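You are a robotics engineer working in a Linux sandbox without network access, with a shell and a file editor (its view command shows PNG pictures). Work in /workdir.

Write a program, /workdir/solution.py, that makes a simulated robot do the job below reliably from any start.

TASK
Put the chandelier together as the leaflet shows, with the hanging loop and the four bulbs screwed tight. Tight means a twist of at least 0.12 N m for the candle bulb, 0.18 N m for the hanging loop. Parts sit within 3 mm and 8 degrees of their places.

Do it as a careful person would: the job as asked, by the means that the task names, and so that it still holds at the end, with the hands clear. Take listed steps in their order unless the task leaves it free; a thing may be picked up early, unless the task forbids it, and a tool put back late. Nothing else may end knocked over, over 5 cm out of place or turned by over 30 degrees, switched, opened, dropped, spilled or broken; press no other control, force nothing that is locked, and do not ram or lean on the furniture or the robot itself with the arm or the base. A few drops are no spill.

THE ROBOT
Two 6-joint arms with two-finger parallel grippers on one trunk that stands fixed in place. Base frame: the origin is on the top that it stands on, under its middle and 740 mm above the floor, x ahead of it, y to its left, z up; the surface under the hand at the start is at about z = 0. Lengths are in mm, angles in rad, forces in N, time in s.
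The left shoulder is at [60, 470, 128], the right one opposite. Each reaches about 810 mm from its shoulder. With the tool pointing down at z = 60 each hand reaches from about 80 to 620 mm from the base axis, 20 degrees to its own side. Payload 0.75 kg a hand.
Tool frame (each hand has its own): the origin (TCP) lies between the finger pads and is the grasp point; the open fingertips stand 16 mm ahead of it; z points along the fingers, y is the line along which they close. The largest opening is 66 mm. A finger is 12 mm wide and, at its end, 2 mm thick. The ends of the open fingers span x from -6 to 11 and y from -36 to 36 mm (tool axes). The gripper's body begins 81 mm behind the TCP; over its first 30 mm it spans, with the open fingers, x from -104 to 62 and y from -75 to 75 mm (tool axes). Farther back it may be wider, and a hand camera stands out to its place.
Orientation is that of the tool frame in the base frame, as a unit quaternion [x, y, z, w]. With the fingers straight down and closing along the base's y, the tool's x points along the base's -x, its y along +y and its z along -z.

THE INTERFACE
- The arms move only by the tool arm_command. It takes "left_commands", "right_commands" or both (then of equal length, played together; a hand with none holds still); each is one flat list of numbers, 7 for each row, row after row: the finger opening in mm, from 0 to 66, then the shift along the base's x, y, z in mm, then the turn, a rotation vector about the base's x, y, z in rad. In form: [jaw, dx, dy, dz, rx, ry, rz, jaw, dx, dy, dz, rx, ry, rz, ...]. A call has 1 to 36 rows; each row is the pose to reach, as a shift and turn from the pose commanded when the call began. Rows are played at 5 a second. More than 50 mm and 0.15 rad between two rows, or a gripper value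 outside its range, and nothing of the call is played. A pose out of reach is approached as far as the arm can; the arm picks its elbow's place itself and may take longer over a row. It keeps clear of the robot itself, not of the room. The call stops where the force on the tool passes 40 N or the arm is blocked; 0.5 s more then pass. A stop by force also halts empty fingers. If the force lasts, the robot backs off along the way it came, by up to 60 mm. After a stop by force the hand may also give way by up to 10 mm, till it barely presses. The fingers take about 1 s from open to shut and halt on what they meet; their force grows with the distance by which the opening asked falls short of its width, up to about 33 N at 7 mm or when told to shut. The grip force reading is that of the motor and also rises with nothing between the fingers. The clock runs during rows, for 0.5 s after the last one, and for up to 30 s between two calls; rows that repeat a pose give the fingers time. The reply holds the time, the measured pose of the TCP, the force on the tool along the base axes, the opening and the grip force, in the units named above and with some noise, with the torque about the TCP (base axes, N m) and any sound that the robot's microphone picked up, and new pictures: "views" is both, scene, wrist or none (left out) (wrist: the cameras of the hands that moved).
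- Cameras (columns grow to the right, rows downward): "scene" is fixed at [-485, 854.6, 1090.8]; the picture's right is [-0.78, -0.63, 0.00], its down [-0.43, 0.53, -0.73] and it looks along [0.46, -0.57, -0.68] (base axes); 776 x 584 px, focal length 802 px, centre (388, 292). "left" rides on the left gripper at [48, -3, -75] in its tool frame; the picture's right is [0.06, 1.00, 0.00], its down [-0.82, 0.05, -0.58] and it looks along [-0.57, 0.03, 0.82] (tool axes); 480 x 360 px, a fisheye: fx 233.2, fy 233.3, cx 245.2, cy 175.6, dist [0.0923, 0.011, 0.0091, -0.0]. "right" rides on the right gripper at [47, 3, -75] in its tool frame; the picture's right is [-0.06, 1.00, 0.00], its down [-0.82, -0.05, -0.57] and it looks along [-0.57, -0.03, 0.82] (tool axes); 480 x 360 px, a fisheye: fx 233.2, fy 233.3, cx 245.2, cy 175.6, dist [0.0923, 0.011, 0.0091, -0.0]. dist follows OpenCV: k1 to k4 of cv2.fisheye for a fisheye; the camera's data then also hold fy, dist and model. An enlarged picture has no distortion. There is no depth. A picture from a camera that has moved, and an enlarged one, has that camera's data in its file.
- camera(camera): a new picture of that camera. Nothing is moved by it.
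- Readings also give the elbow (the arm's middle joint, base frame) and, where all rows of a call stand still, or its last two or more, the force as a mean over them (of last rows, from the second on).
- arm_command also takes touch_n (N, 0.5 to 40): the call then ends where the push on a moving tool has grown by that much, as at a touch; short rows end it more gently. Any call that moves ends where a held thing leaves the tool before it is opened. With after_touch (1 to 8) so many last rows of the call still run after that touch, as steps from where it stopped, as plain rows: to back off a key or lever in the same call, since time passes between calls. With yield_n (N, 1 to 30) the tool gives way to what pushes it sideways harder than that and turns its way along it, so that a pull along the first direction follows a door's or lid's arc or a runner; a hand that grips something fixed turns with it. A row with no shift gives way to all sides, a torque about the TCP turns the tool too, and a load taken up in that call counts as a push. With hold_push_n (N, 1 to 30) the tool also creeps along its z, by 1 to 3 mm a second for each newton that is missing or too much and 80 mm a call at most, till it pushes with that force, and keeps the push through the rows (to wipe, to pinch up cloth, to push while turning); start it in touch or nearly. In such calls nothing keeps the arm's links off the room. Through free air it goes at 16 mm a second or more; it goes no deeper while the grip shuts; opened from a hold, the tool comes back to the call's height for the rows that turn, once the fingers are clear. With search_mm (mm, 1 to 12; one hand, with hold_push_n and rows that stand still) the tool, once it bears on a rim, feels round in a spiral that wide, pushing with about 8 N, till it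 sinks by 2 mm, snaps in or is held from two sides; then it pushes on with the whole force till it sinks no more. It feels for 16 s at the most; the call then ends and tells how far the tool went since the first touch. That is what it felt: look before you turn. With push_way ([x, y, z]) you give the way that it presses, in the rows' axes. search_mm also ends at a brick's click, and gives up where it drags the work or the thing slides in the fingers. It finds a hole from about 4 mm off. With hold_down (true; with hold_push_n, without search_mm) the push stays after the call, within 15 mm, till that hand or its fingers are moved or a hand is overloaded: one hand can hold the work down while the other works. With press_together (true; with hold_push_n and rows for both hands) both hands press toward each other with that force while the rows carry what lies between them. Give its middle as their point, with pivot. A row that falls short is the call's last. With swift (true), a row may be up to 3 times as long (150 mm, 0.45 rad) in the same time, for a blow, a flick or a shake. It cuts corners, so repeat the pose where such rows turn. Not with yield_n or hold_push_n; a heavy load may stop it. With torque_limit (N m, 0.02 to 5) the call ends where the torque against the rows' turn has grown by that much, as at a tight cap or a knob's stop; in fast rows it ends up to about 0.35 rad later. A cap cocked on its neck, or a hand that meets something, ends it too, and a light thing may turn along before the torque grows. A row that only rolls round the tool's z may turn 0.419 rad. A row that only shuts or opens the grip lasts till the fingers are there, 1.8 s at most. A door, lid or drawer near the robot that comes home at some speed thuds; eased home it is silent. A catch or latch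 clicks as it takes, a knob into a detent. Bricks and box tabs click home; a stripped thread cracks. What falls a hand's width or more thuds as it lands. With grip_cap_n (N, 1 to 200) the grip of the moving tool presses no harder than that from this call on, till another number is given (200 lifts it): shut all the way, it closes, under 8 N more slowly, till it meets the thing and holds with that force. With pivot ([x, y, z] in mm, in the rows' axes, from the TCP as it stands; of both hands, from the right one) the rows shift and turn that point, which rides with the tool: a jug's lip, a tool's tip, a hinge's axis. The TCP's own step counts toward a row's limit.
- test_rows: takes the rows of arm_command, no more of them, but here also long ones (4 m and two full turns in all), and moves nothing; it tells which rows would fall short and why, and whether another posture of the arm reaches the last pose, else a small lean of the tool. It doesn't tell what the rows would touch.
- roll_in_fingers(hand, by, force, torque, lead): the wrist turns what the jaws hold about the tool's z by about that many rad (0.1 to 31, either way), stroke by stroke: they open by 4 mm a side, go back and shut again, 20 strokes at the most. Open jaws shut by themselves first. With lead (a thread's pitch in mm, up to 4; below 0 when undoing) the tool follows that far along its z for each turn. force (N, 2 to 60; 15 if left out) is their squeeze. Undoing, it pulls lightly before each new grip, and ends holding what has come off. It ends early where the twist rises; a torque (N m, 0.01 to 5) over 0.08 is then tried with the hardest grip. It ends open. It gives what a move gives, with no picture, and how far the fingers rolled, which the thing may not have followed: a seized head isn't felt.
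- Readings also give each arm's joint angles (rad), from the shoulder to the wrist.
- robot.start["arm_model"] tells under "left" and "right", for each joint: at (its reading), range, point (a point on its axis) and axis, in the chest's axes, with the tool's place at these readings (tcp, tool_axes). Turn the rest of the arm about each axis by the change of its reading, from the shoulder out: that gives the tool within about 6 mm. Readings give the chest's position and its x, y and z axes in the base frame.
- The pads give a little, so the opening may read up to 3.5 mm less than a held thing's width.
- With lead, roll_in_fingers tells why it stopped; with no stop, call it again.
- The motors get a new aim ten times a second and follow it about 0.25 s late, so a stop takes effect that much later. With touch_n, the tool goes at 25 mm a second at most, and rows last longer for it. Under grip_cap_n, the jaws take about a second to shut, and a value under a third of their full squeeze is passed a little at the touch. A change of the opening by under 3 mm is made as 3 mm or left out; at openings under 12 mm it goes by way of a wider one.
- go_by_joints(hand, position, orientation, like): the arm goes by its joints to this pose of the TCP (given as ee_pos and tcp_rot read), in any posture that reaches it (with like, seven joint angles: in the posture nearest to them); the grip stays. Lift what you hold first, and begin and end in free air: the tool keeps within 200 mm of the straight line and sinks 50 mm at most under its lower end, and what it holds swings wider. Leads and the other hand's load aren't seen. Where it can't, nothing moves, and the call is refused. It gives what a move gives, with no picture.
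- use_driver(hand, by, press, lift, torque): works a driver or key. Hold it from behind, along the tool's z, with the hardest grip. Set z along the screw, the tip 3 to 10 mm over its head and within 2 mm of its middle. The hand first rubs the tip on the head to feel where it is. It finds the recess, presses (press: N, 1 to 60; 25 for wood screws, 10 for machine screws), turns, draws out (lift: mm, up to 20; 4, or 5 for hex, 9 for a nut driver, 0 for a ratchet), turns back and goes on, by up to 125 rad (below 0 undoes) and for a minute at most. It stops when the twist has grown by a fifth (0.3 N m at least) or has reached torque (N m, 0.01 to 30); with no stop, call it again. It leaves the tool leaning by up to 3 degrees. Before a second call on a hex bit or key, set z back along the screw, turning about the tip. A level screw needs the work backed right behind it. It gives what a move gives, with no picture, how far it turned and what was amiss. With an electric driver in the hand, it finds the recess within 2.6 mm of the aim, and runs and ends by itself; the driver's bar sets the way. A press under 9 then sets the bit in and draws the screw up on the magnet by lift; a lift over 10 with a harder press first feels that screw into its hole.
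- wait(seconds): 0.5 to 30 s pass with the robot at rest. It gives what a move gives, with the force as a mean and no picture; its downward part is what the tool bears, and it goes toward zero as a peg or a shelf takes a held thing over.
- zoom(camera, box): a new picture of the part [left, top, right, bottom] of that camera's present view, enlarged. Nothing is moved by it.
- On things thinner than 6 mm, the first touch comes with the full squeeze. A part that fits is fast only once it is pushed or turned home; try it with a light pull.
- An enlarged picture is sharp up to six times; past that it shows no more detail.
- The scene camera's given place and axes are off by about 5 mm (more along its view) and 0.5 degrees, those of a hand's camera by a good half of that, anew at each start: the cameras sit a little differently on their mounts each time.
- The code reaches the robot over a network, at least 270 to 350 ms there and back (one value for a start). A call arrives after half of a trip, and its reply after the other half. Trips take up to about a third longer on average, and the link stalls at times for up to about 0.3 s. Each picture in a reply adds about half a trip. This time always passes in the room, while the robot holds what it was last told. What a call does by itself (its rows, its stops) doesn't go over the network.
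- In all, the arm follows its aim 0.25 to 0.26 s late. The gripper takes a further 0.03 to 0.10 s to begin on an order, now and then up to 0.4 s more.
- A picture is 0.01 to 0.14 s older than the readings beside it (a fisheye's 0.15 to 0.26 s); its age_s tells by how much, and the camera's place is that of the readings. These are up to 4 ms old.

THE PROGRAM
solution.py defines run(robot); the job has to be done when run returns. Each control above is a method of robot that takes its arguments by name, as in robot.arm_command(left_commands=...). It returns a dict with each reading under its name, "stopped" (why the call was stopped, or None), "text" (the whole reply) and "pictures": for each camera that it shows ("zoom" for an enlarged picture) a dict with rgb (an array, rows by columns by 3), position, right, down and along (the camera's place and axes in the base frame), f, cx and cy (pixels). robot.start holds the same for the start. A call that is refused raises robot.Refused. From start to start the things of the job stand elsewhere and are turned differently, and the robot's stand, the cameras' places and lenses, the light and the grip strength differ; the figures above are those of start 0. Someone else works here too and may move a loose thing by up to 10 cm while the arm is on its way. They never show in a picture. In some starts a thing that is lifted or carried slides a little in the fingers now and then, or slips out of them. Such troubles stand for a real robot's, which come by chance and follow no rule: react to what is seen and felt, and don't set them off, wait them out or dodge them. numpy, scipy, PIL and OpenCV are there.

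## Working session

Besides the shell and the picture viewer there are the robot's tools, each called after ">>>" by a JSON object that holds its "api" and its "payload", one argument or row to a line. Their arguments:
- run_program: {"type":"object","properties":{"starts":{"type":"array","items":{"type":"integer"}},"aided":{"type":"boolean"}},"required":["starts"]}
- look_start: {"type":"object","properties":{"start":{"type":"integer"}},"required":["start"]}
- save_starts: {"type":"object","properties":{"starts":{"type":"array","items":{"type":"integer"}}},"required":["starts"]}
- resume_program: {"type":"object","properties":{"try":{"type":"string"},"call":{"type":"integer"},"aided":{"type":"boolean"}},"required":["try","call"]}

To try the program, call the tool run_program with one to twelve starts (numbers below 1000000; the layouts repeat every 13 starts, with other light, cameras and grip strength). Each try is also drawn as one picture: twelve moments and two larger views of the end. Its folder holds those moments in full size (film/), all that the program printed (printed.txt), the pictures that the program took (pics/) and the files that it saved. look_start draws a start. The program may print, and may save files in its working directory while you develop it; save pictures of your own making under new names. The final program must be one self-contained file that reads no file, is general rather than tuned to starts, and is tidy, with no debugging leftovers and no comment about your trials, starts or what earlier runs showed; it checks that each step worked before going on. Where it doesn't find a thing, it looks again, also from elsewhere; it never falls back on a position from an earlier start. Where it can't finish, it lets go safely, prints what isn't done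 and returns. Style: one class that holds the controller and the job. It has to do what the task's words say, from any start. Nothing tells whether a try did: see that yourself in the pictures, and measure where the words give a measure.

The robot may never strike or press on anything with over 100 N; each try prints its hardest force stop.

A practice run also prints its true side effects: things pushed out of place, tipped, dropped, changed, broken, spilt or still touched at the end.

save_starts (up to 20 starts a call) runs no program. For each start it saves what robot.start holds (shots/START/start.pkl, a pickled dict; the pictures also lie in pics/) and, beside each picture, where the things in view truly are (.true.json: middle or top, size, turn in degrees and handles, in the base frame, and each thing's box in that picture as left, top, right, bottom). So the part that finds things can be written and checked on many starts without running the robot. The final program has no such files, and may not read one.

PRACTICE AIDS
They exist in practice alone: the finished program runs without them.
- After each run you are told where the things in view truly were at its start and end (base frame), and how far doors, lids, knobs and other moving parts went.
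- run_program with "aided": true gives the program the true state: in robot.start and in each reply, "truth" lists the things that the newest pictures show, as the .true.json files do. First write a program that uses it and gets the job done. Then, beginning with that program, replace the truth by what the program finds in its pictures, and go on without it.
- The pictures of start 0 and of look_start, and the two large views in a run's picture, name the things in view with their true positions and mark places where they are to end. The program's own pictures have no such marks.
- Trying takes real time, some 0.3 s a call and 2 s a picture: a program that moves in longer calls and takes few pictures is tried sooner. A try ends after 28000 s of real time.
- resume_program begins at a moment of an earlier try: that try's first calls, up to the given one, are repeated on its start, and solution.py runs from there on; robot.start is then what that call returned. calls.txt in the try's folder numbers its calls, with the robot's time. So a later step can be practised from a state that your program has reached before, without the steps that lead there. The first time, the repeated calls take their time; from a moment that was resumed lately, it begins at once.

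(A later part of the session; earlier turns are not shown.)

```bash
cd /workdir && cat src/p6_motion.py src/p7_survey.py
```

```text
    # ------------------------------------------------------------ Moving

    def readings_for(self, arm, tool, near):
        """What the joints will read when the tool truly has this pose."""
        errors = arm.errors[:6] + arm.errors[6:12]
        return solve(arm, pose(-arm.errors[12:]) @ tool, near + errors) - errors

    def stretch(self, arm, tool):
        """The way from the shoulder to the wrist when the tool has this pose."""
        wrist = apply(tool @ inverse(arm.home), arm.points[4])
        return wrist - arm.errors[12:] - arm.points[1]

    def posture(self, arm, tool):
        """The joint readings for a pose of the tool, or None if the arm cannot take it with ease."""
        stretch = self.stretch(arm, tool)
        if np.linalg.norm(stretch) > REACH or np.linalg.norm(stretch[:2]) < 90:
            return None
        before = self.stretch(arm, arm.home)
        swing = np.arctan2(stretch[1], stretch[0]) - np.arctan2(before[1], before[0])
        joints = np.array([arm.at[0] + swing * arm.axes[0, 2], 0, 1.5, 0, 1.4, 0])
        reached, jacobian, _ = forward(arm, joints)
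        joints[5] = difference(tool, reached)[3:] @ jacobian[3:, 5]
        joints = self.readings_for(arm, tool, joints)
        joints[5] = (joints[5] + np.pi) % (2 * np.pi) - np.pi
        free = (joints > arm.limits[:, 0] + 0.15).all() and (joints < arm.limits[:, 1] - 0.15).all()
        return joints if free and abs(joints[3]) < 1.3 and joints[4] > 0.35 else None

    def lag_terms(self, arm, joints):
        """How far each joint rests from its command is linear in the arm's 'lag': an offset of the
        commanded pose, a drift of each joint, and the sag of shoulder and elbow."""
        tool, jacobian, _ = forward(arm, joints)
        offset = np.linalg.solve(jacobian, block_diag(np.eye(3), tool[:3, :3]))
        return np.hstack([offset, np.eye(6), np.diag(jacobian[2] / 500)[:, 1:3]])

    def command_for(self, arm, joints):
        return joints + self.lag_terms(arm, joints) @ arm.lag

    def learn_lag(self, arm, command):
        terms, noise = self.lag_terms(arm, arm.joints), np.diag(SCATTER ** 2)
        arm.lag_spread[6:12, 6:12] += 0.5 * noise
        gain = arm.lag_spread @ terms.T @ np.linalg.inv(terms @ arm.lag_spread @ terms.T + noise)
        arm.lag = arm.lag + gain @ (command - self.command_for(arm, arm.joints))
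        arm.lag_spread -= gain @ terms @ arm.lag_spread

    def rows(self, arm, aims):
        return {arm.name + "_commands": [float(v) for aim in aims for v in (arm.order, *difference(aim, arm.aim))]}

    def allowed(self, arm, tools):
        """Whether the robot would take these poses one after the other without coming near itself."""
        joints = [self.posture(arm, tool) for tool in tools]
        if any(angles is None for angles in joints):
            return False
        aims = [forward(arm, self.command_for(arm, angles))[0] for angles in joints]
        return "short" not in self.robot.test_rows(**self.rows(arm, aims))["text"]

    def send(self, arm, aims, **options):
        """Plays a row for each commanded pose, and more where the step would be too long."""
        steps = [step for start, goal in zip([arm.aim, *aims], aims) for step in line(start, goal, 45, 0.14)]
        for first in range(0, len(steps), 36):
            reply = self.read(self.robot.arm_command(**self.rows(arm, steps[first:first + 36]), **options))
            arm.aim = steps[first:first + 36][-1]
            if "out of reach" in reply["text"]:
                reply["stopped"] = "out of reach"
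            if reply["stopped"]:
                arm.aim = forward(arm, self.command_for(arm, arm.joints))[0]
                arm.lag_spread[:6, :6] += np.diag(np.square([3] * 3 + [0.01] * 3))
                break
        for hand in self.arms:
            if hand.load is not None and hand.order == 0 and not self.holds(hand, hand.load.kind):
                raise Setback(f"the {hand.load.kind} has slipped out of the fingers")
        return reply

    def holds(self, arm, kind):
        """Whether the fingers have shut on something about as wide as a part of this kind."""
        return arm.order == 0 and -8 < arm.opening - GRIPS[kind].width < 2

    def drive(self, arm, tools, learn=True, **options):
        """Takes the tool through these poses. Each joint is commanded past its friction in the way
        it goes, and at the end to the middle of that slack, where it stays put."""
        start = joints = anchor = arm.joints
        way, aims = np.zeros(6), []
        for tool in tools:
            joints = self.readings_for(arm, tool, joints)
            moving = np.abs(joints - anchor) > 0.001
            way, anchor = np.where(moving, np.sign(joints - anchor), way), np.where(moving, joints, anchor)
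            command = self.command_for(arm, joints)
            aims.append(command + way * arm.slack)
        reply = self.send(arm, [forward(arm, aim)[0] for aim in [*aims, aims[-1], aims[-1], command]], **options)
        short = joints - arm.joints
        if learn and not reply["stopped"] and np.abs(short).max() < 0.06:
            self.learn_lag(arm, command)
            if np.abs(joints - start).max() < 0.08:
                arm.slack = np.clip(arm.slack + 0.2 * way * short, 0.4 * SLACK, 2 * SLACK)
        return reply

    def slide(self, arm, goal, step=12):
        """Moves the tool along a straight line."""
        self.move(arm, line(self.where(arm), goal, step))

    def press(self, arm, goal, step, **options):
        """Moves the tool along a straight line on which it may meet something."""
        return self.drive(arm, line(self.where(arm), goal, step), learn=False, **options)

    def tip(self, arm):
        """The point that has to be placed exactly, in the tool's axes: the foot of the load, or the TCP."""
        return np.zeros(3) if arm.load is None else arm.load.pose[:3, 3]

    def fine_line(self, arm, way):
        """Poses that shift the tip a short way by the shoulder and the wrist alone. The waist and
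        the elbow, whose friction would throw it aside, stay put."""
        tool, change = self.locate(arm)
        joints = change[:, arm.slot][:, [1, 3, 4]]
        angles = np.linalg.solve((carry(tool[:3, :3] @ self.tip(arm)) @ joints)[:3], way)
        return line(tool, nudged(tool, joints @ angles), 1.5)

    def settle(self, arm, goal, tolerance):
        """Brings the tool to rest at a pose, with its tip within the tolerance sideways."""
        for _ in range(7):
            tool = self.where(arm)
            way, tilt = apply(goal, self.tip(arm)) - apply(tool, self.tip(arm)), np.linalg.norm(difference(goal, tool)[3:])
            way[2] *= abs(way[2]) > 1.8
            if np.linalg.norm(way) < tolerance and tilt < 0.035:
                break
            self.move(arm, self.fine_line(arm, way) if np.linalg.norm(way) < 4 and tilt < 0.025 else line(tool, goal, 12))

    def sink(self, arm, point, enough):
        """Lowers the tip toward a point, till it is less than 'enough' above it. Where friction
        keeps it short, a little more is asked for."""
        for extra in (0, 2.5, 5):
            way = point - apply(self.where(arm), self.tip(arm))
            if way[2] > -enough:
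                break
            self.drive(arm, self.fine_line(arm, way - extra * UP), learn=False)

    def set_fingers(self, arm, opening, force=None, rows=6):
        arm.order = opening
        return self.send(arm, [arm.aim] * rows, **({"grip_cap_n": force} if force else {}))

    def obstacles(self, without=()):
        """Upright cylinders (x, y, radius, bottom, top) around all that stands on the table."""
        cylinders = list(self.fixtures)
        for body in self.known():
            if not any(body is other or body.parent is other for other in without):
                whole = self.where(body)
                for piece in PIECES[body.kind]:
                    rims = apply(whole @ piece.place, piece.rims)
                    middle = rims.mean(0)
                    radius = np.linalg.norm((rims - middle)[:, :2], axis=1).max()
                    cylinders.append((*middle[:2], radius, -50, rims[:, 2].max()))
                if body is self.frame:
                    cylinders += [(*apply(whole, share * post[:3, 3])[:2], 10, -50, SHOULDER)
                                  for post in POSTS for share in (0.4, 0.6, 0.8)]
        return np.array(cylinders)

    def balls(self, tool, opening, load=None):
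        """Balls (x, y, z, radius) that fill a hand at this pose, and its load."""
        fingers = FINGER_BALLS + [0, opening / 2, 0, 0]
        balls = np.vstack([fingers, fingers * [1, -1, 1, 1], HAND_BALLS])
        if load is not None:
            rims = np.vstack([apply(load.pose @ piece.place, piece.rims) for piece in PIECES[load.kind]])
            balls = np.vstack([balls, np.column_stack([rims, np.zeros(len(rims))])])
        return np.column_stack([apply(tool, balls[:, :3]), balls[:, 3]])

    def limbs(self, arm):
        """Cylinders around an arm's hand and forearm."""
        points = forward(arm, arm.joints)[2]
        forearm = np.column_stack([np.linspace(points[2], points[4], 6), np.full(6, 35)])
        x, y, z, radius = np.vstack([self.balls(self.where(arm), arm.opening, arm.load), forearm]).T
        return np.column_stack([x, y, radius, z - radius, z + radius])

    def room(self, points, cylinders):
        """How far each point is from the nearest cylinder, or from the leaflet."""
        aside = np.linalg.norm(points[:, None, :2] - cylinders[:, :2], axis=-1) - cylinders[:, 2]
        over = np.maximum(points[:, 2:] - cylinders[:, 4], cylinders[:, 3] - points[:, 2:])
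        room = (np.hypot(np.maximum(aside, 0), np.maximum(over, 0)) + np.minimum(np.maximum(aside, over), 0)).min(1)
        return np.minimum(room, self.off_leaflet(points))

    def off_leaflet(self, points):
        """How far each point is from the leaflet."""
        if self.leaflet is None:
            return np.full(len(points), np.inf)
        along, aside, off = apply(inverse(self.leaflet @ pose(axes=turn([0, -LEAFLET.slope, 0]))), points).T
        beyond = np.maximum([-along, along - LEAFLET.length, np.abs(aside) - LEAFLET.width / 2, off], 0)
        return np.linalg.norm(beyond, axis=0)

    def gaps(self, tool, opening, cylinders, load=None):
        """How far each ball of the hand, and of its load, is from the nearest obstacle."""
        balls = self.balls(tool, opening, load)
        return self.room(balls[:, :3], cylinders) - balls[:, 3]

    def route(self, arm, goal, joints, height):
        """Poses that rise to a height, as far as the arm reaches, cross over and sink to the goal."""
        start = self.where(arm)
        span = np.linalg.norm((goal - start)[:2, 3])
        count = int(max(span / 24, np.abs(joints - arm.joints).max() / 0.085)) + 3
        shares = (1 - np.cos(np.linspace(0, np.pi, count + 1))) / 2
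        level = []
        for share in shares:
            between = arm.joints + share * (joints - arm.joints) + arm.errors[:6] + arm.errors[6:12]
            tool = pose(start[:3, 3] + share * (goal - start)[:3, 3], forward(arm, between)[0][:3, :3])
            stretch = self.stretch(arm, tool)
            room = np.sqrt(max((REACH + 10) ** 2 - stretch[:2] @ stretch[:2], 0)) - stretch[2]
            level.append(raised(tool, np.clip(height - tool[2, 3], 0, max(room, 0))))
        return line(start, level[0], 20)[:-1], level, line(level[-1], goal, 16)

    def travel(self, arm, goal, first=True, lowest=90):
        """Goes to a pose by the lowest route that keeps well clear of everything. If this arm
        comes first, the other one makes way for it, unless it holds the frame."""
        joints, other, routes = self.posture(arm, goal), self.other(arm), []
        if joints is None:
            raise Setback(f"the {arm.name} arm cannot reach {goal[:3, 3].round()}")
        first = first and (other.order > 0 or other.load is not None)
        cylinders = self.obstacles([arm]) if first else np.vstack([self.obstacles([arm, other]), self.limbs(other)])
        for height in range(lowest, 340, 30):
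            up, across, down = self.route(arm, goal, joints, height)
            gap = min(self.gaps(tool, arm.opening, cylinders, arm.load).min() for tool in across)
            routes.append((min(round(gap), 35), -height, up + across + down))
            if gap >= 35:
                break
        route = max(routes, key=lambda entry: entry[:2])[2]
        balls, limbs = np.vstack([self.balls(tool, OPEN) for tool in route]), self.limbs(other)
        apart = np.linalg.norm(balls[:, None, :2] - limbs[:, :2], axis=-1) - limbs[:, 2] - balls[:, 3:]
        crossed = (self.where(other) - goal)[1, 3] * arm.points[1, 1] > 0
        if first and (crossed or apart.min() < 30):
            self.park(other)
        self.move(arm, route)

    def move(self, arm, tools):
        """Drives through free air. An arm that runs into its limits goes back the way it came."""
        passed, stopped = [self.where(arm), *tools], self.drive(arm, tools)["stopped"]
        if stopped == "out of reach":
            last = np.argmin([np.linalg.norm((tool - self.where(arm))[:3, 3]) for tool in passed])
            self.drive(arm, passed[last::-1], learn=False)
        if stopped:
            raise Setback(f"the {arm.name} arm was stopped: {stopped}")

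    def park(self, arm, lowest=90):
        goal = pose((260, np.sign(arm.points[1, 1]) * 430, 240), hand_axes(0, 0))
        if np.linalg.norm((self.where(arm) - goal)[:3, 3]) > 20:
            self.travel(arm, goal, False, lowest)

    def azimuth(self, arm, point):
        return np.arctan2(*(point - arm.points[1])[1::-1])

    def view_pose(self, arm, target, distance, swing, lean, ahead=0.4):
        """A pose of the tool from which its camera sees the target at this angle ahead of the fingers."""
        axes = hand_axes(self.azimuth(arm, target) + swing, lean)
        return pose(target - axes @ (arm.mount[:3, 3] + distance * turn([0, -ahead, 0])[:, 2]), axes)

    # ------------------------------------------------------------ Finding things

    def views(self, arm, entries):
        """Takes the hand to each of these views (target, distance, swing, lean) that it can reach."""
        for target, distance, swing, lean in entries:
            tool = self.view_pose(arm, target, distance, swing * np.sign(arm.points[1, 1]), lean)
            if self.posture(arm, tool) is not None and self.gaps(tool, OPEN, self.obstacles([arm])).min() > 20:
                self.travel(arm, tool, lowest=90 if self.leaflet is not None else 180)
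                yield tool

    def find_frame_from(self, arm):
        """Finds the frame, wherever it stands, and sees it from three sides. This also measures
        the errors of the arm. Gives the pictures that showed it."""
        pictures = []
        for distance, swing, lean in FRAME_VIEWS:
            middle = np.array([190.0, 0, 0]) if self.frame.pose is None else self.frame.pose[:3, 3]
            for _ in self.views(arm, [(middle + 60 * UP, distance, swing, lean)]):
                picture = self.take_picture(arm)
                score, place = find_frame(picture)
                if score > 0.22:
                    if self.frame.pose is None:
                        self.assume(self.frame, None, place, [40, 40, 0.3, 0.002, 0.002, 0.2])
                    quarters = round(difference(self.frame.pose, place)[5] / (np.pi / 2))
                    self.match([picture], (self.frame, place @ pose(axes=turn(quarters * np.pi / 2 * UP))))
                    pictures += [picture] * bool(self.frame.seen > 0.5)
            if len(pictures) == 3:
                break
        if len(pictures) < 2:
            raise Setback(f"the {arm.name} camera does not find the frame")
        return pictures

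    def scan(self, arm, turned_by=0.0):
        """Pictures of an arm's half of the table."""
        side = np.sign(arm.points[1, 1])
        entries = [(np.array([x, side * y, 10.0]), 330, swing + turned_by, lean) for x, y, swing, lean in TABLE_VIEWS]
        return [self.look(arm) for _ in self.views(arm, entries)]

    def survey(self):
        """Finds the frame, the leaflet and the parts."""
        pictures = []
        for arm in self.arms:
            self.park(arm, 290)
        for arm in self.arms:
            pictures += self.find_frame_from(arm) + self.scan(arm)
            self.park(arm, 180)
        for picture in pictures:
            arm = picture.arm
            tool = pose(arm.errors[12:]) @ forward(arm, picture.joints + arm.errors[:6])[0]
            picture.pose, picture.mount = tool @ arm.camera.pose, arm.camera.pose
        score, place = find_leaflet(pictures)
        self.leaflet = place if score > 0.3 else None
        self.spot(pictures)
        self.search(pictures=pictures)
        self.fixtures += [(*part.pose[:2, 3], 34, -50, 20) for part in self.loose("bulb")]

    def loose(self, kind=None):
        """The parts that are known to be on the table."""
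        return [part for part in self.parts if part.pose is not None and part.parent is None and kind in (None, part.kind)]

    def missing(self):
        return [part for part in self.parts if part.pose is None]

    def has_fallen(self, part):
        return self.where(part)[2, 2] < 0.7

    def sighting(self, pictures, kind, fallen, heading):
        """The best score that the pictures give a part resting thus at a free place, and its pose there."""
        piece, stance, key = PIECES[kind][0], resting(kind, fallen, heading), (kind, fallen, heading)
        middle = apply(stance, piece.middle)
        for picture in pictures:
            if key not in picture.maps:
                picture.maps[key] = on_table(picture, presence(picture, piece, stance), middle[2])
        scores = fused([picture.maps[key] for picture in pictures])
        places, scores = TABLE[scores > 0.23], scores[scores > 0.23]
        scores *= self.room(places + middle, self.obstacles()) > (3 if fallen else GRIPS[kind].width / 2 - 5)
        return (scores.max(), pose(places[scores.argmax()]) @ stance) if scores.any() else (0, None)

    def spot(self, pictures):
        """Gives the missing parts the free places where the pictures show such a part best. One that
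        had been seen before may have fallen over."""
        for part in self.missing():
            stances = [(False, 0)] + [(True, heading) for heading in HEADINGS[:18:3] if part.last is not None]
            _, place = max((self.sighting(pictures, part.kind, *stance) for stance in stances), key=lambda entry: entry[0])
            if place is None:
                continue
            if part.kind == "loop" and part.last is None:
                cell = tuple(((place[:2, 3] - TABLE[0, 0, :2]) // CELL).astype(int))
                showing = [picture for picture in pictures if np.isfinite(picture.maps["loop", False, 0][cell])]
                place = self.fit_ring(showing, place, HEADINGS[:18])
            self.assume(part, None, place, [4, 4, 0.2, 0.002, 0.002, 0.15 * (part.kind == "loop")])
            if part.last is not None:
                self.examine(part)

    def examine(self, part):
        """Looks closely from two sides at a part that has turned up again. If it is not there after
        all, it stays missing."""
        middle = apply(part.pose, PIECES[part.kind][0].middle)
        arm = self.nearest_arms(middle)[0]
        views = self.views(arm, [(middle, *view) for view in PART_VIEWS])
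        pictures = [self.take_picture(arm, middle, 110) for _ in islice(views, 2)]
        if pictures and not self.match_stance(pictures, part, pose(middle * [1, 1, 0])):
            part.pose = None

    def match_stance(self, pictures, part, spot):
        """Finds out whether the part at this spot stands, or how it lies. Tells whether it was seen."""
        guesses = []
        for fallen, count, deviations in ((False, 1, [4, 4, 0.2, 0.002, 0.002, 0.05]), (True, 5, [4, 4, 3, 0.08, 0.08, 0.06])):
            places = [spot @ resting(part.kind, fallen, heading) for heading in np.radians(np.arange(0, 360, 5))]
            guesses += [(place, deviations) for place in self.ranked(pictures, PIECES[part.kind], places, 18)[:count]]
        self.restore(max(self.try_out(pictures, part, guesses), key=lambda entry: entry[0])[1])
        return part.seen > 0.35

    def nearest_arms(self, point):
        return sorted(self.arms, key=lambda arm: np.linalg.norm(arm.points[1] - point))

    def search(self, near=None, pictures=(), swings=(0.5, -0.5)):
        """Looks for the missing parts, first around a place and then all over the table."""
        pictures, arms = list(pictures), self.arms if near is None else self.nearest_arms(near)
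        if near is not None:
            entries = [(near * [1, 1, 0], 300, swing, lean) for swing, lean in ((-0.9, -0.2), (0, -0.1), (0.9, -0.2))]
            pictures += [self.look(arms[0]) for _ in self.views(arms[0], entries)]
            self.spot(pictures)
        for turned_by in swings:
            for arm in arms:
                if self.missing():
                    pictures += self.scan(arm, turned_by)
                    self.spot(pictures)
```

```bash
cd /workdir && cat src/p8_handle.py
```

```text
    # ------------------------------------------------------------ Planning

    def over(self, seat, height):
        """The point at this height on a seat's axis."""
        return apply(self.where(seat.parent) @ seat.place, height * UP)

    def around(self, point, without=()):
        """The obstacles other than those that stand at this point."""
        cylinders = self.obstacles(without)
        return cylinders[np.linalg.norm(cylinders[:, :2] - point[:2], axis=1) > 8]

    def grip_pose(self, kind, position, heading, lean):
        """The tool's pose when it grips a part of this kind that stands at this position."""
        axes, grip = hand_axes(heading, lean), GRIPS[kind]
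        return pose(position + grip.height * UP - axes @ grip.point, axes)

    def crowding(self, arm, tool, opening, cylinders, margin=0):
        """How poor a pose is, by its nearness to things and to the limits of the arm."""
        stretch = self.stretch(arm, tool)
        swing = abs(np.angle(-complex(*tool[:2, 0]) / complex(*stretch[:2])))
        if np.linalg.norm(stretch) > REACH - 2 or swing > 2.75:
            return np.inf
        if tool[2, 2] > -0.8 and (bottom(tool, HAND_BALLS) < HAND_CLEARANCE or self.posture(arm, tool) is None):
            return np.inf
        gaps = self.gaps(tool, opening, cylinders) - margin
        return (np.inf if gaps.min() < 0 else np.exp(-gaps / 7).sum() + 0.02 * swing ** 2
                + np.exp((np.linalg.norm(stretch) - REACH) / 15) + np.exp((150 - np.linalg.norm(stretch[:2])) / 25))

    def stances(self, arm, kind, position, lean, rise, opening, cylinders, headings=HEADINGS, slant=False):
        """The ways to grip a part at this position and 'rise' higher up, as (cost, heading), best first."""
        found = []
        for heading in headings:
            tool = self.grip_pose(kind, position, heading, lean)
            cost = self.crowding(arm, drawn_back(tool, rise) if slant else raised(tool, rise), opening, cylinders)
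            found.append((cost + self.crowding(arm, tool, opening, cylinders) if cost < np.inf else cost, heading))
        return sorted(entry for entry in found if entry[0] < np.inf)

    def grips(self, arm, part, lean):
        """The ways to pick up a part that stands. The fingers have to pass on either side of the loop's ring."""
        place, headings, grip = self.where(part), HEADINGS, GRIPS[part.kind]
        if part.kind == "loop":
            headings = np.arctan2(place[1, 0], place[0, 0]) + np.linspace(-0.5, 0.5, 9) + np.c_[[0, np.pi]]
        ways = self.stances(arm, part.kind, place[:3, 3], lean, self.hover(part.kind), min(grip.width + 16, OPEN),
                            self.obstacles([part]), np.ravel(headings), lean < 0)
        return [Record(cost=cost, arm=arm, part=part, lean=lean, heading=heading) for cost, heading in ways]

    def rescues(self, arm, part):
        """The ways to pick up a part that has fallen over. The further the hand leans toward its
        top end, the better it can stand it up."""
        axis, cylinders, plans = self.where(part)[:3, 2], self.obstacles([part]), []
        for heading in HEADINGS[::2] if part.kind == "dish" else np.arctan2(axis[1], axis[0]) + np.array([0, np.pi]):
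            for lean in np.linspace(-1.1, 1.1, 45):
                plan = Record(arm=arm, part=part, lean=lean, heading=heading)
                plan.cost = 20 + 6 * np.arccos(np.clip(-hand_axes(heading, lean)[:, 2] @ axis, -1, 1)) + sum(
                    self.crowding(arm, self.approach(plan, height), min(GRIPS[part.kind].width + 16, OPEN), cylinders)
                    for height in (0, self.hover(part.kind)))
                plans += [plan] * bool(plan.cost < np.inf)
        return plans

    def approach(self, plan, height):
        """The tool's pose at this height above its grip on the part. A hand that leans backward,
        to keep off the arm's own foot, comes in along its fingers."""
        rise = GRIPS[plan.part.kind].height * UP
        tool = self.grip_pose(plan.part.kind, apply(self.where(plan.part), rise) - rise, plan.heading, plan.lean)
        tool = drawn_back(tool, max(TIP_CLEARANCE - bottom(tool, FINGER_BALLS), 0))
        return drawn_back(tool, height) if plan.lean < 0 else raised(tool, height)

    def hover(self, kind):
        """How far above its grip the hand waits for a look at a part."""
        return max(apply(piece.place, piece.rims)[:, 2].max() for piece in PIECES[kind]) - GRIPS[kind].height + 35

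    def deliveries(self, arm, seat, lean):
        """The ways to bring a part down onto a seat."""
        grip = GRIPS[seat.kind]
        position = self.over(seat, seat.rest + grip.drop)
        return self.stances(arm, seat.kind, position, lean, seat.entry + 20 - seat.rest - grip.drop,
                            min(grip.width + 8, OPEN), self.around(position, [arm]))

    def plan(self, parts, seat):
        """The best way to take one of these parts to a seat, or None. Grips like an earlier one come late."""
        plans = []
        for arm in self.arms:
            plans += [plan for part in parts if self.has_fallen(part) for plan in self.rescues(arm, part)]
            for lean in LEANS:
                for delivery, _ in self.deliveries(arm, seat, lean)[:1]:
                    for plan in [plan for part in parts if not self.has_fallen(part) for plan in self.grips(arm, part, lean)]:
                        plan.cost += delivery + (1.5 if lean > 0 else 4) * lean ** 2
                        plans.append(plan)
        for plan in plans:
            axes = hand_axes(plan.heading, plan.lean)
            plan.cost += sum(3 * np.exp(-3 * np.linalg.norm(axes - tried)) for tried in plan.part.tried)
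        for plan in sorted(plans, key=lambda entry: entry.cost)[:150]:
            inward = pose(-3 * unit((self.where(plan.part)[:3, 3] - plan.arm.points[1]) * [1, 1, 0]))
            heights = np.linspace(self.hover(plan.part.kind), -3, 8)
            if self.allowed(plan.arm, [inward @ self.approach(plan, height) for height in heights]):
                return plan
        return None

    def bare_spots(self, part):
        """Seats on the bare table, the roomiest and nearest first."""
        spots = np.mgrid[20:400:20, -400:401:20, 0:1].reshape(3, -1).T.astype(float)
        feet = np.min([np.linalg.norm((spots - arm.points[1])[:, :2], axis=1) for arm in self.arms], axis=0)
        room = np.minimum(self.room(spots, self.obstacles([part])), feet - 150)
        order = np.argsort(0.06 * np.linalg.norm(spots - self.where(part)[:3, 3], axis=1) - np.minimum(room, 80))
        return [Record(kind=part.kind, parent=None, place=pose(spots[k]), entry=0.0, rest=0.0)
                for k in order if room[k] > 40][:64:8]

    def free_spots(self, part):
        """Seats where a part can stand aside: on the bare table or, for a bulb, in an empty hole of the rack."""
        if part.kind != "bulb":
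            return self.bare_spots(part)
        taken = np.reshape([bulb.pose[:3, 3] for bulb in self.loose("bulb")], (-1, 3))
        return [Record(kind="bulb", parent=None, place=pose(hole), entry=20.0, rest=IN_RACK)
                for hole in self.holes[::-1] if (np.linalg.norm(taken - hole, axis=1) > 30).all()]

    def glare(self, kind, eye, target):
        """The cost of a view in which a white bulb would be lost against the white leaflet."""
        backdrop = target + np.arange(20, 400, 10)[:, None] * unit(target - eye)
        return 2 * np.exp(-self.off_leaflet(backdrop).min() / 25) * (kind == "bulb")

    def watch(self, arm, target):
        """Takes a hand to where its camera sees what the other hand does at this point, if possible
        across the view of that hand's own camera. Tells whether there is such a place."""
        limbs, here, options = self.limbs(self.other(arm)), self.where(arm), []
        kind, facing = self.other(arm).load.kind, self.heading(self.other(arm), 0)
        cylinders = np.vstack([self.obstacles(self.arms), limbs + [0, 0, 0, -200, 200]])
        screens = np.vstack([self.around(target, self.arms), limbs])
        for distance, swing, lean in SIDE_VIEWS:
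            tool = self.view_pose(arm, target, distance, swing, lean, 1.1 - lean)
            cost = self.crowding(arm, tool, OPEN, cylinders, 25)
            if cost < np.inf:
                sight = target + np.linspace(60 / distance, 1, 24)[:, None] * ((tool @ arm.mount)[:3, 3] - target)
                cost += np.exp((15 - self.room(sight, screens).min()) / 10) + distance / 300
                cost += 1.2 * alignment(self.azimuth(arm, target) + swing, facing) + self.glare(kind, sight[-1], target)
                options.append((cost + np.linalg.norm((tool - here)[:3, 3]) / 1500, tool))
        for _, tool in sorted(options, key=lambda entry: entry[0])[:12]:
            if self.allowed(arm, [tool]):
                arm.order = OPEN
                self.travel(arm, tool, False)
                return True
        return False

    # ------------------------------------------------------------ Handling

    def pick(self, plan):
        """Picks a part up from the table, or from a seat on which it sits badly."""
        arm, part, grip = plan.arm, plan.part, GRIPS[plan.part.kind]
        rise, slant = self.hover(part.kind), plan.lean < 0 and part.parent is None
        part.tried.append(hand_axes(plan.heading, plan.lean))
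        arm.order = OPEN
        self.travel(arm, self.approach(plan, rise))
        self.doubt(part, [3, 3, 0, 0, 0, 0.1 * (part.kind == "loop")])
        self.look(arm)
        self.look_at(part, arm)
        arm.order = min(grip.width + 16, OPEN)
        self.settle(arm, self.approach(plan, rise - 12), 2)
        self.slide(arm, self.approach(plan, 6), 8)
        self.settle(arm, self.approach(plan, 0), 1.5)
        self.doubt(part, [1, 1, 0, 0, 0, 0])
        self.look_at(part, arm)
        self.settle(arm, self.approach(plan, 0), 0.8)
        self.set_fingers(arm, 0, grip.force, 8)
        self.take_hold(arm, part)
        tool = raised(self.where(arm), 4)
        self.move(arm, [tool, *line(tool, drawn_back(tool, rise - 12) if slant else raised(tool, 20), 6)])

    def look_at(self, part, arm):
        """A close look at a part that is to be gripped. If it is not there, it counts as missing."""
        if not self.look_closely([arm], apply(self.where(part), GRIPS[part.kind].height * UP), [part], 75):
            self.lose(part)
            raise Setback(f"the {part.kind} is not where it was expected")

    def unseat(self, part):
        for seat in self.seats:
            if seat.part is part:
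                seat.part, seat.done = None, False

    def lose(self, part):
        self.unseat(part)
        part.last = self.where(part)
        part.pose, part.parent, part.tried = None, None, []

    def take_hold(self, arm, part):
        """The fingers have centred the part between them."""
        if not self.holds(arm, part.kind):
            raise Setback(f"the fingers did not shut on the {part.kind}")
        if part.kind == "bulb" and part.parent is None and not self.has_fallen(part):
            self.holes.append(self.where(part)[:3, 3] * [1, 1, 0])
        self.unseat(part)
        held = inverse(self.where(arm)) @ self.where(part)
        axis, centre = held[:3, 2], apply(held, GRIPS[part.kind].height * UP)
        axes = turn(np.cross(axis, unit(axis * [1, 0, 1]))) @ held[:3, :3]
        held = pose(centre * [1, 0, 1] - GRIPS[part.kind].height * axes[:, 2], axes)
        self.assume(part, arm, held, [1.5, 0.6, 1.5, 0.015, 0.04, 0.03 * (part.kind == "loop")])
        arm.load, part.puts = part, 0

    def lean(self, arm):
        """How far the hand leans when its load is upright."""
        return np.arctan2(-arm.load.pose[0, 2], -arm.load.pose[2, 2])

    def carry_pose(self, arm, position, heading):
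        """The tool's pose that holds its load upright at this position."""
        axes = hand_axes(heading, self.lean(arm))
        axes = turn(np.cross(axes @ arm.load.pose[:3, 2], UP)) @ axes
        return pose(position - axes @ arm.load.pose[:3, 3], axes)

    def enter(self, arm, seat, goal, eyes):
        """Brings the load onto its rod or post, or into its socket. goal(height) is the tool's pose for it."""
        part, lean, depth = arm.load, self.lean(arm), min(seat.entry - seat.rest + 1, 8)
        for attempt in range(6):
            self.doubt(part, [2, 0.2, 2, 0.005, 0.08, 0.03 * (part.kind == "loop")])
            self.doubt(self.frame, [1, 1, 0, 0, 0, 0.01])
            if not self.look_closely(eyes, self.over(seat, seat.entry + 15), [part, seat.parent or part]):
                raise Setback(f"the {part.kind} or its seat is not where it was expected")
            if abs(self.lean(arm) - lean) > 0.15:
                raise Setback(f"the {part.kind} has turned in the fingers")
            self.settle(arm, goal(seat.entry + 6), 1.0)
            self.look_closely(eyes, self.over(seat, seat.entry + 10), [part])
            aside = pose(turn(2.1 * attempt * UP)[0] * (attempt > 1))
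            self.settle(arm, aside @ goal(seat.entry + 6), 0.6)
            self.sink(arm, apply(aside, self.over(seat, seat.entry - depth)), depth - 4)
            self.doubt(part, [1, 0.1, 1.5, 0.005, 0.06, 0])
            self.doubt(self.frame, [0.7, 0.7, 0, 0, 0, 0.007])
            seen = self.look_closely(eyes, self.over(seat, seat.entry + 5), [part])
            place = inverse(self.where(seat.parent) @ seat.place) @ self.where(part)
            (x, y, z), tilt = place[:3, 3], np.linalg.norm(place[:2, 2])
            if seen and np.hypot(x, y) < 2.5 and z + 10 * max(tilt - 0.05, 0) < seat.entry - 2.5:
                return
            self.press(arm, raised(self.where(arm), max(seat.entry + 15 - z, 10)), 5)
        raise Setback(f"the {part.kind} does not go onto its seat")

    def lower(self, arm, seat, goal):
        """Lowers the load to where it is let go. The joints' friction can feel like a first touch."""
        height = seat.rest + GRIPS[seat.kind].drop
        for force in (18, 22, 26):
            self.press(arm, goal(height), 5, touch_n=force)
            if self.where(arm.load)[2, 3] < self.over(seat, height + 8)[2]:
                return self.sink(arm, self.over(seat, height), 2)
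        self.press(arm, goal(seat.entry + 20), 5)
        raise Setback(f"the {seat.kind} sticks on its way down")

    def put(self, arm, seat):
        """Sets the load down on a seat and makes sure that it sits there. Each new try comes from another side."""
        part, top, ways = arm.load, self.over(seat, seat.entry + 10), []
        for cost, heading in self.deliveries(arm, seat, self.lean(arm)):
            eye = (self.carry_pose(arm, top, heading) @ arm.mount)[:3, 3]
            cost += 0.4 * alignment(heading, self.azimuth(self.other(arm), top)) + self.glare(part.kind, eye, top) / 2
            ways.append((cost, heading))
        part.puts += 1
        if not ways:
            raise Setback(f"the {part.kind} cannot be brought to its seat as it is held")
        eyes, heading = [arm], sorted(ways)[min(3 * (part.puts - 1), len(ways) // 2)][1]

        def goal(height):
            return self.carry_pose(arm, self.over(seat, height), heading)

        self.travel(arm, goal(seat.entry + 20))
        if seat.entry > seat.rest:
            eyes += [self.other(arm)] * self.watch(self.other(arm), top)
            self.enter(arm, seat, goal, eyes)
        self.lower(arm, seat, goal)
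        self.set_fingers(arm, min(GRIPS[part.kind].width + 6, OPEN))
        arm.load = None
        self.leave(part, self.where(part), seat)
        self.slide(arm, raised(self.where(arm), max(seat.entry - seat.rest, self.hover(part.kind) - 20) + 20), 10)
        if not (self.look_closely(eyes, self.over(seat, seat.rest + 25), [part]) and self.sits(seat)):
            raise Setback(f"the {part.kind} does not sit as it should")

    def leave(self, part, start, seat):
        """A part is taken to have dropped from this pose onto a seat."""
        start = inverse(self.where(seat.parent)) @ start
        place = pose(apply(seat.place, seat.rest * UP), turn(np.arctan2(start[1, 0], start[0, 0]) * UP))
        self.assume(part, seat.parent, place, [1, 1, 2, 0.02, 0.02, 0.05 * (part.kind == "loop")])
        self.doubt(self.frame, [1, 1, 0, 0, 0, 0.01])
        seat.part, part.tried = part, []

    def sits(self, seat):
        """Whether the part on a seat is within 3 mm and 8 degrees of its place. One that is still to
        be screwed down, or that stands on the table, only has to be there."""
        if seat.parent is None or seat.kind in THREADS and not seat.done:
            return True
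        place = inverse(seat.place) @ seat.part.pose
        height = THREADS[seat.kind].home if seat.kind in THREADS else seat.rest
        return np.linalg.norm(place[:3, 3] - height * UP) < 3 and place[2, 2] > np.cos(np.radians(8))

    # ------------------------------------------------------------ Screwing

    def steady_frame(self, arm):
        """Grips a post, clear of where the other hand turns above the rod."""
        options = []
        for post in POSTS:
            foot = (self.frame.pose @ post)[:3, 3]
            for lean in (0.4, -0.2, -0.4):
                for cost, heading in self.stances(arm, "post", foot, lean, 50, 44, self.around(foot)):
                    balls = apply(inverse(self.frame.pose) @ self.grip_pose("post", foot, heading, lean), HAND_BALLS[:, :3])
                    gaps = np.hypot(np.maximum(np.hypot(*balls.T[:2]) - 110, 0), np.maximum(235 - balls[:, 2], 0))
                    options.append((cost + np.exp((25 + HAND_BALLS[:, 3] - gaps) / 10).sum(), post, heading, lean))
        if not options:
            raise Setback("no post of the frame can be held")
        _, post, heading, lean = min(options, key=lambda entry: entry[0])

        def goal(height):
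            return raised(self.grip_pose("post", (self.frame.pose @ post)[:3, 3], heading, lean), height)

        arm.order = 44
        self.travel(arm, goal(55))
        if not self.look_closely([arm], goal(0)[:3, 3], [self.frame]):
            raise Setback("the frame is not where it was expected")
        self.settle(arm, goal(45), 2)
        self.slide(arm, goal(0), 8)
        self.settle(arm, goal(0), 0.8)
        self.set_fingers(arm, 0, GRIPS["post"].force, 8)
        if not self.holds(arm, "post"):
            raise Setback("the fingers did not shut on the post")

    def withdraw(self, arm, opening):
        """Opens the fingers and lifts them clear of what they stood around."""
        self.set_fingers(arm, opening)
        self.slide(arm, raised(self.where(arm), 65), 10)

    def stroke_arc(self, arm, seat):
        """The headings at which a stroke begins and ends. The fingers have to stand on either side of the loop's ring."""
        end = self.azimuth(arm, self.over(seat, 0)) - STROKE / 2
        if seat.kind == "loop":
            ring = self.where(seat.part)[:2, 0]
            return end + STROKE - (end + STROKE - np.arctan2(ring[1], ring[0])) % np.pi, end
        return end + STROKE, end

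    def screwing_arm(self, seat):
        """The arm that can best turn the part on this seat."""
        position, costs = self.over(seat, seat.rest), []
        for arm in self.arms:
            headings = self.azimuth(arm, position) + np.linspace(-STROKE / 2, STROKE / 2, 9)
            ways = self.stances(arm, seat.kind, position, 0, self.hover(seat.kind), SCREW_OPENING,
                                self.around(position), headings)
            costs.append(sum(cost for cost, _ in ways) if len(ways) == len(headings) else np.inf)
        if min(costs) == np.inf:
            raise Setback(f"no arm can turn the {seat.kind}")
        return self.arms[np.argmin(costs)]

    def screw_pose(self, seat, heading, rise=0.0):
        return self.grip_pose(seat.kind, self.over(seat, seat.part.pose[2, 3] + rise), heading, 0)

    def heading(self, arm, near):
        """The heading of a hand, within half a turn of the given one."""
        return near + np.angle(-complex(*self.where(arm)[:2, 0]) / np.exp(1j * near))

    def regrip(self, arm, seat):
        """Turns the open fingers back around the part on a seat, and shuts them on it."""
        part, (start, end) = seat.part, self.stroke_arc(arm, seat)
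        headings = np.arange(start, self.heading(arm, end + STROKE / 2), -0.135)[::-1]
        if len(headings) > 1:
            self.move(arm, [self.screw_pose(seat, heading) for heading in headings])
        self.doubt(self.frame, [0.7, 0.7, 0, 0, 0, 0.01])
        self.look_closely([arm], self.over(seat, part.pose[2, 3] + 20), [part])
        if part.kind == "loop":
            start += np.angle(np.exp(2j * (self.stroke_arc(arm, seat)[0] - start))) / 2
        self.settle(arm, self.screw_pose(seat, start), 0.8)
        self.set_fingers(arm, 0, GRIPS[part.kind].force, 7)
        if not self.holds(arm, part.kind):
            raise Setback(f"the fingers did not shut on the {part.kind}")
        return start, end

    def wind(self, arm):
        """Turns the wrist on by a small step and gives the twist that it then reads."""
        return self.send(arm, [arm.aim @ pose(axes=turn(0.03 * UP))] * 2)[arm.name + "_moment"][2]

    def tighten(self, arm, twist, friction):
        """Winds on till the part has borne this twist beyond the wrist's own friction, or three times
        most of it while the fingers or the frame gave way. Tells whether it has."""
        borne = []
        while len(borne) < 9:
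            borne.append(self.wind(arm) - friction)
            if borne[-1] > twist or sum(value > 0.75 * twist for value in borne) == 3:
                return True
        return False

    def stroke(self, arm, seat, home, friction):
        """Turns the part on a seat as far as the wrist goes, while easing the seat back toward its
        home. Tells whether the part is then tight."""
        part, thread, (start, end) = seat.part, THREADS[seat.kind], self.regrip(arm, seat)
        back = home - self.over(seat, 0)
        back *= 2 / max(np.linalg.norm(back), 2)
        angles = np.linspace(0, start - end, int((start - end) / 0.125) + 2)[1:]
        reply = self.drive(arm, [pose(back * angle / angles[-1])
                                 @ self.screw_pose(seat, start - angle, -1 - thread.pitch * angle / (2 * np.pi))
                                 for angle in angles], learn=False, torque_limit=thread.stop)
        tight = "torque" in (reply["stopped"] or "") and self.tighten(arm, thread.twist, friction)
        angle = start - self.heading(arm, end + STROKE / 2)
        self.set_fingers(arm, SCREW_OPENING, rows=4)
        part.pose = raised(part.pose, -thread.pitch * angle / (2 * np.pi)) @ pose(axes=turn(-angle * UP))
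        self.doubt(part, [0.2, 0.2, 0.4, 0.01, 0.01, 0.15 * (part.kind == "loop")])
        return tight

    def screw(self, seat):
        """Screws the part on a seat down till it is tight. The frame is held against the loop's twist."""
        thread, arm, rise = THREADS[seat.kind], self.screwing_arm(seat), self.hover(seat.kind)
        other, start, home = self.other(arm), self.stroke_arc(arm, seat)[0], self.over(seat, 0)
        if seat.kind == "loop":
            self.steady_frame(other)
        elif np.linalg.norm(self.limbs(other)[:, :2] - home[:2], axis=1).min() < 180:
            self.park(other)
        arm.order = SCREW_OPENING
        self.travel(arm, self.screw_pose(seat, start, rise))
        if not self.look_closely([arm], self.over(seat, seat.rest + 20), [seat.part]):
            raise Setback(f"the {seat.kind} is no longer on its seat")
        friction = np.mean([self.wind(arm) for _ in range(4)][1:])
        self.settle(arm, self.screw_pose(seat, start, rise - 12), 2)
        self.slide(arm, self.screw_pose(seat, start), 8)
        strokes = round(2 * (seat.rest - thread.home) / thread.pitch) + 8
        if not any(self.stroke(arm, seat, home, friction) for _ in range(strokes)):
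            raise Setback(f"the {seat.kind} does not become tight")
        self.withdraw(arm, SCREW_OPENING)
        if seat.kind == "loop":
            self.withdraw(other, 44)
        if seat.part.pose[2, 3] > thread.home + 3.5:
            raise Setback(f"the {seat.kind} has stopped short on its thread")
```

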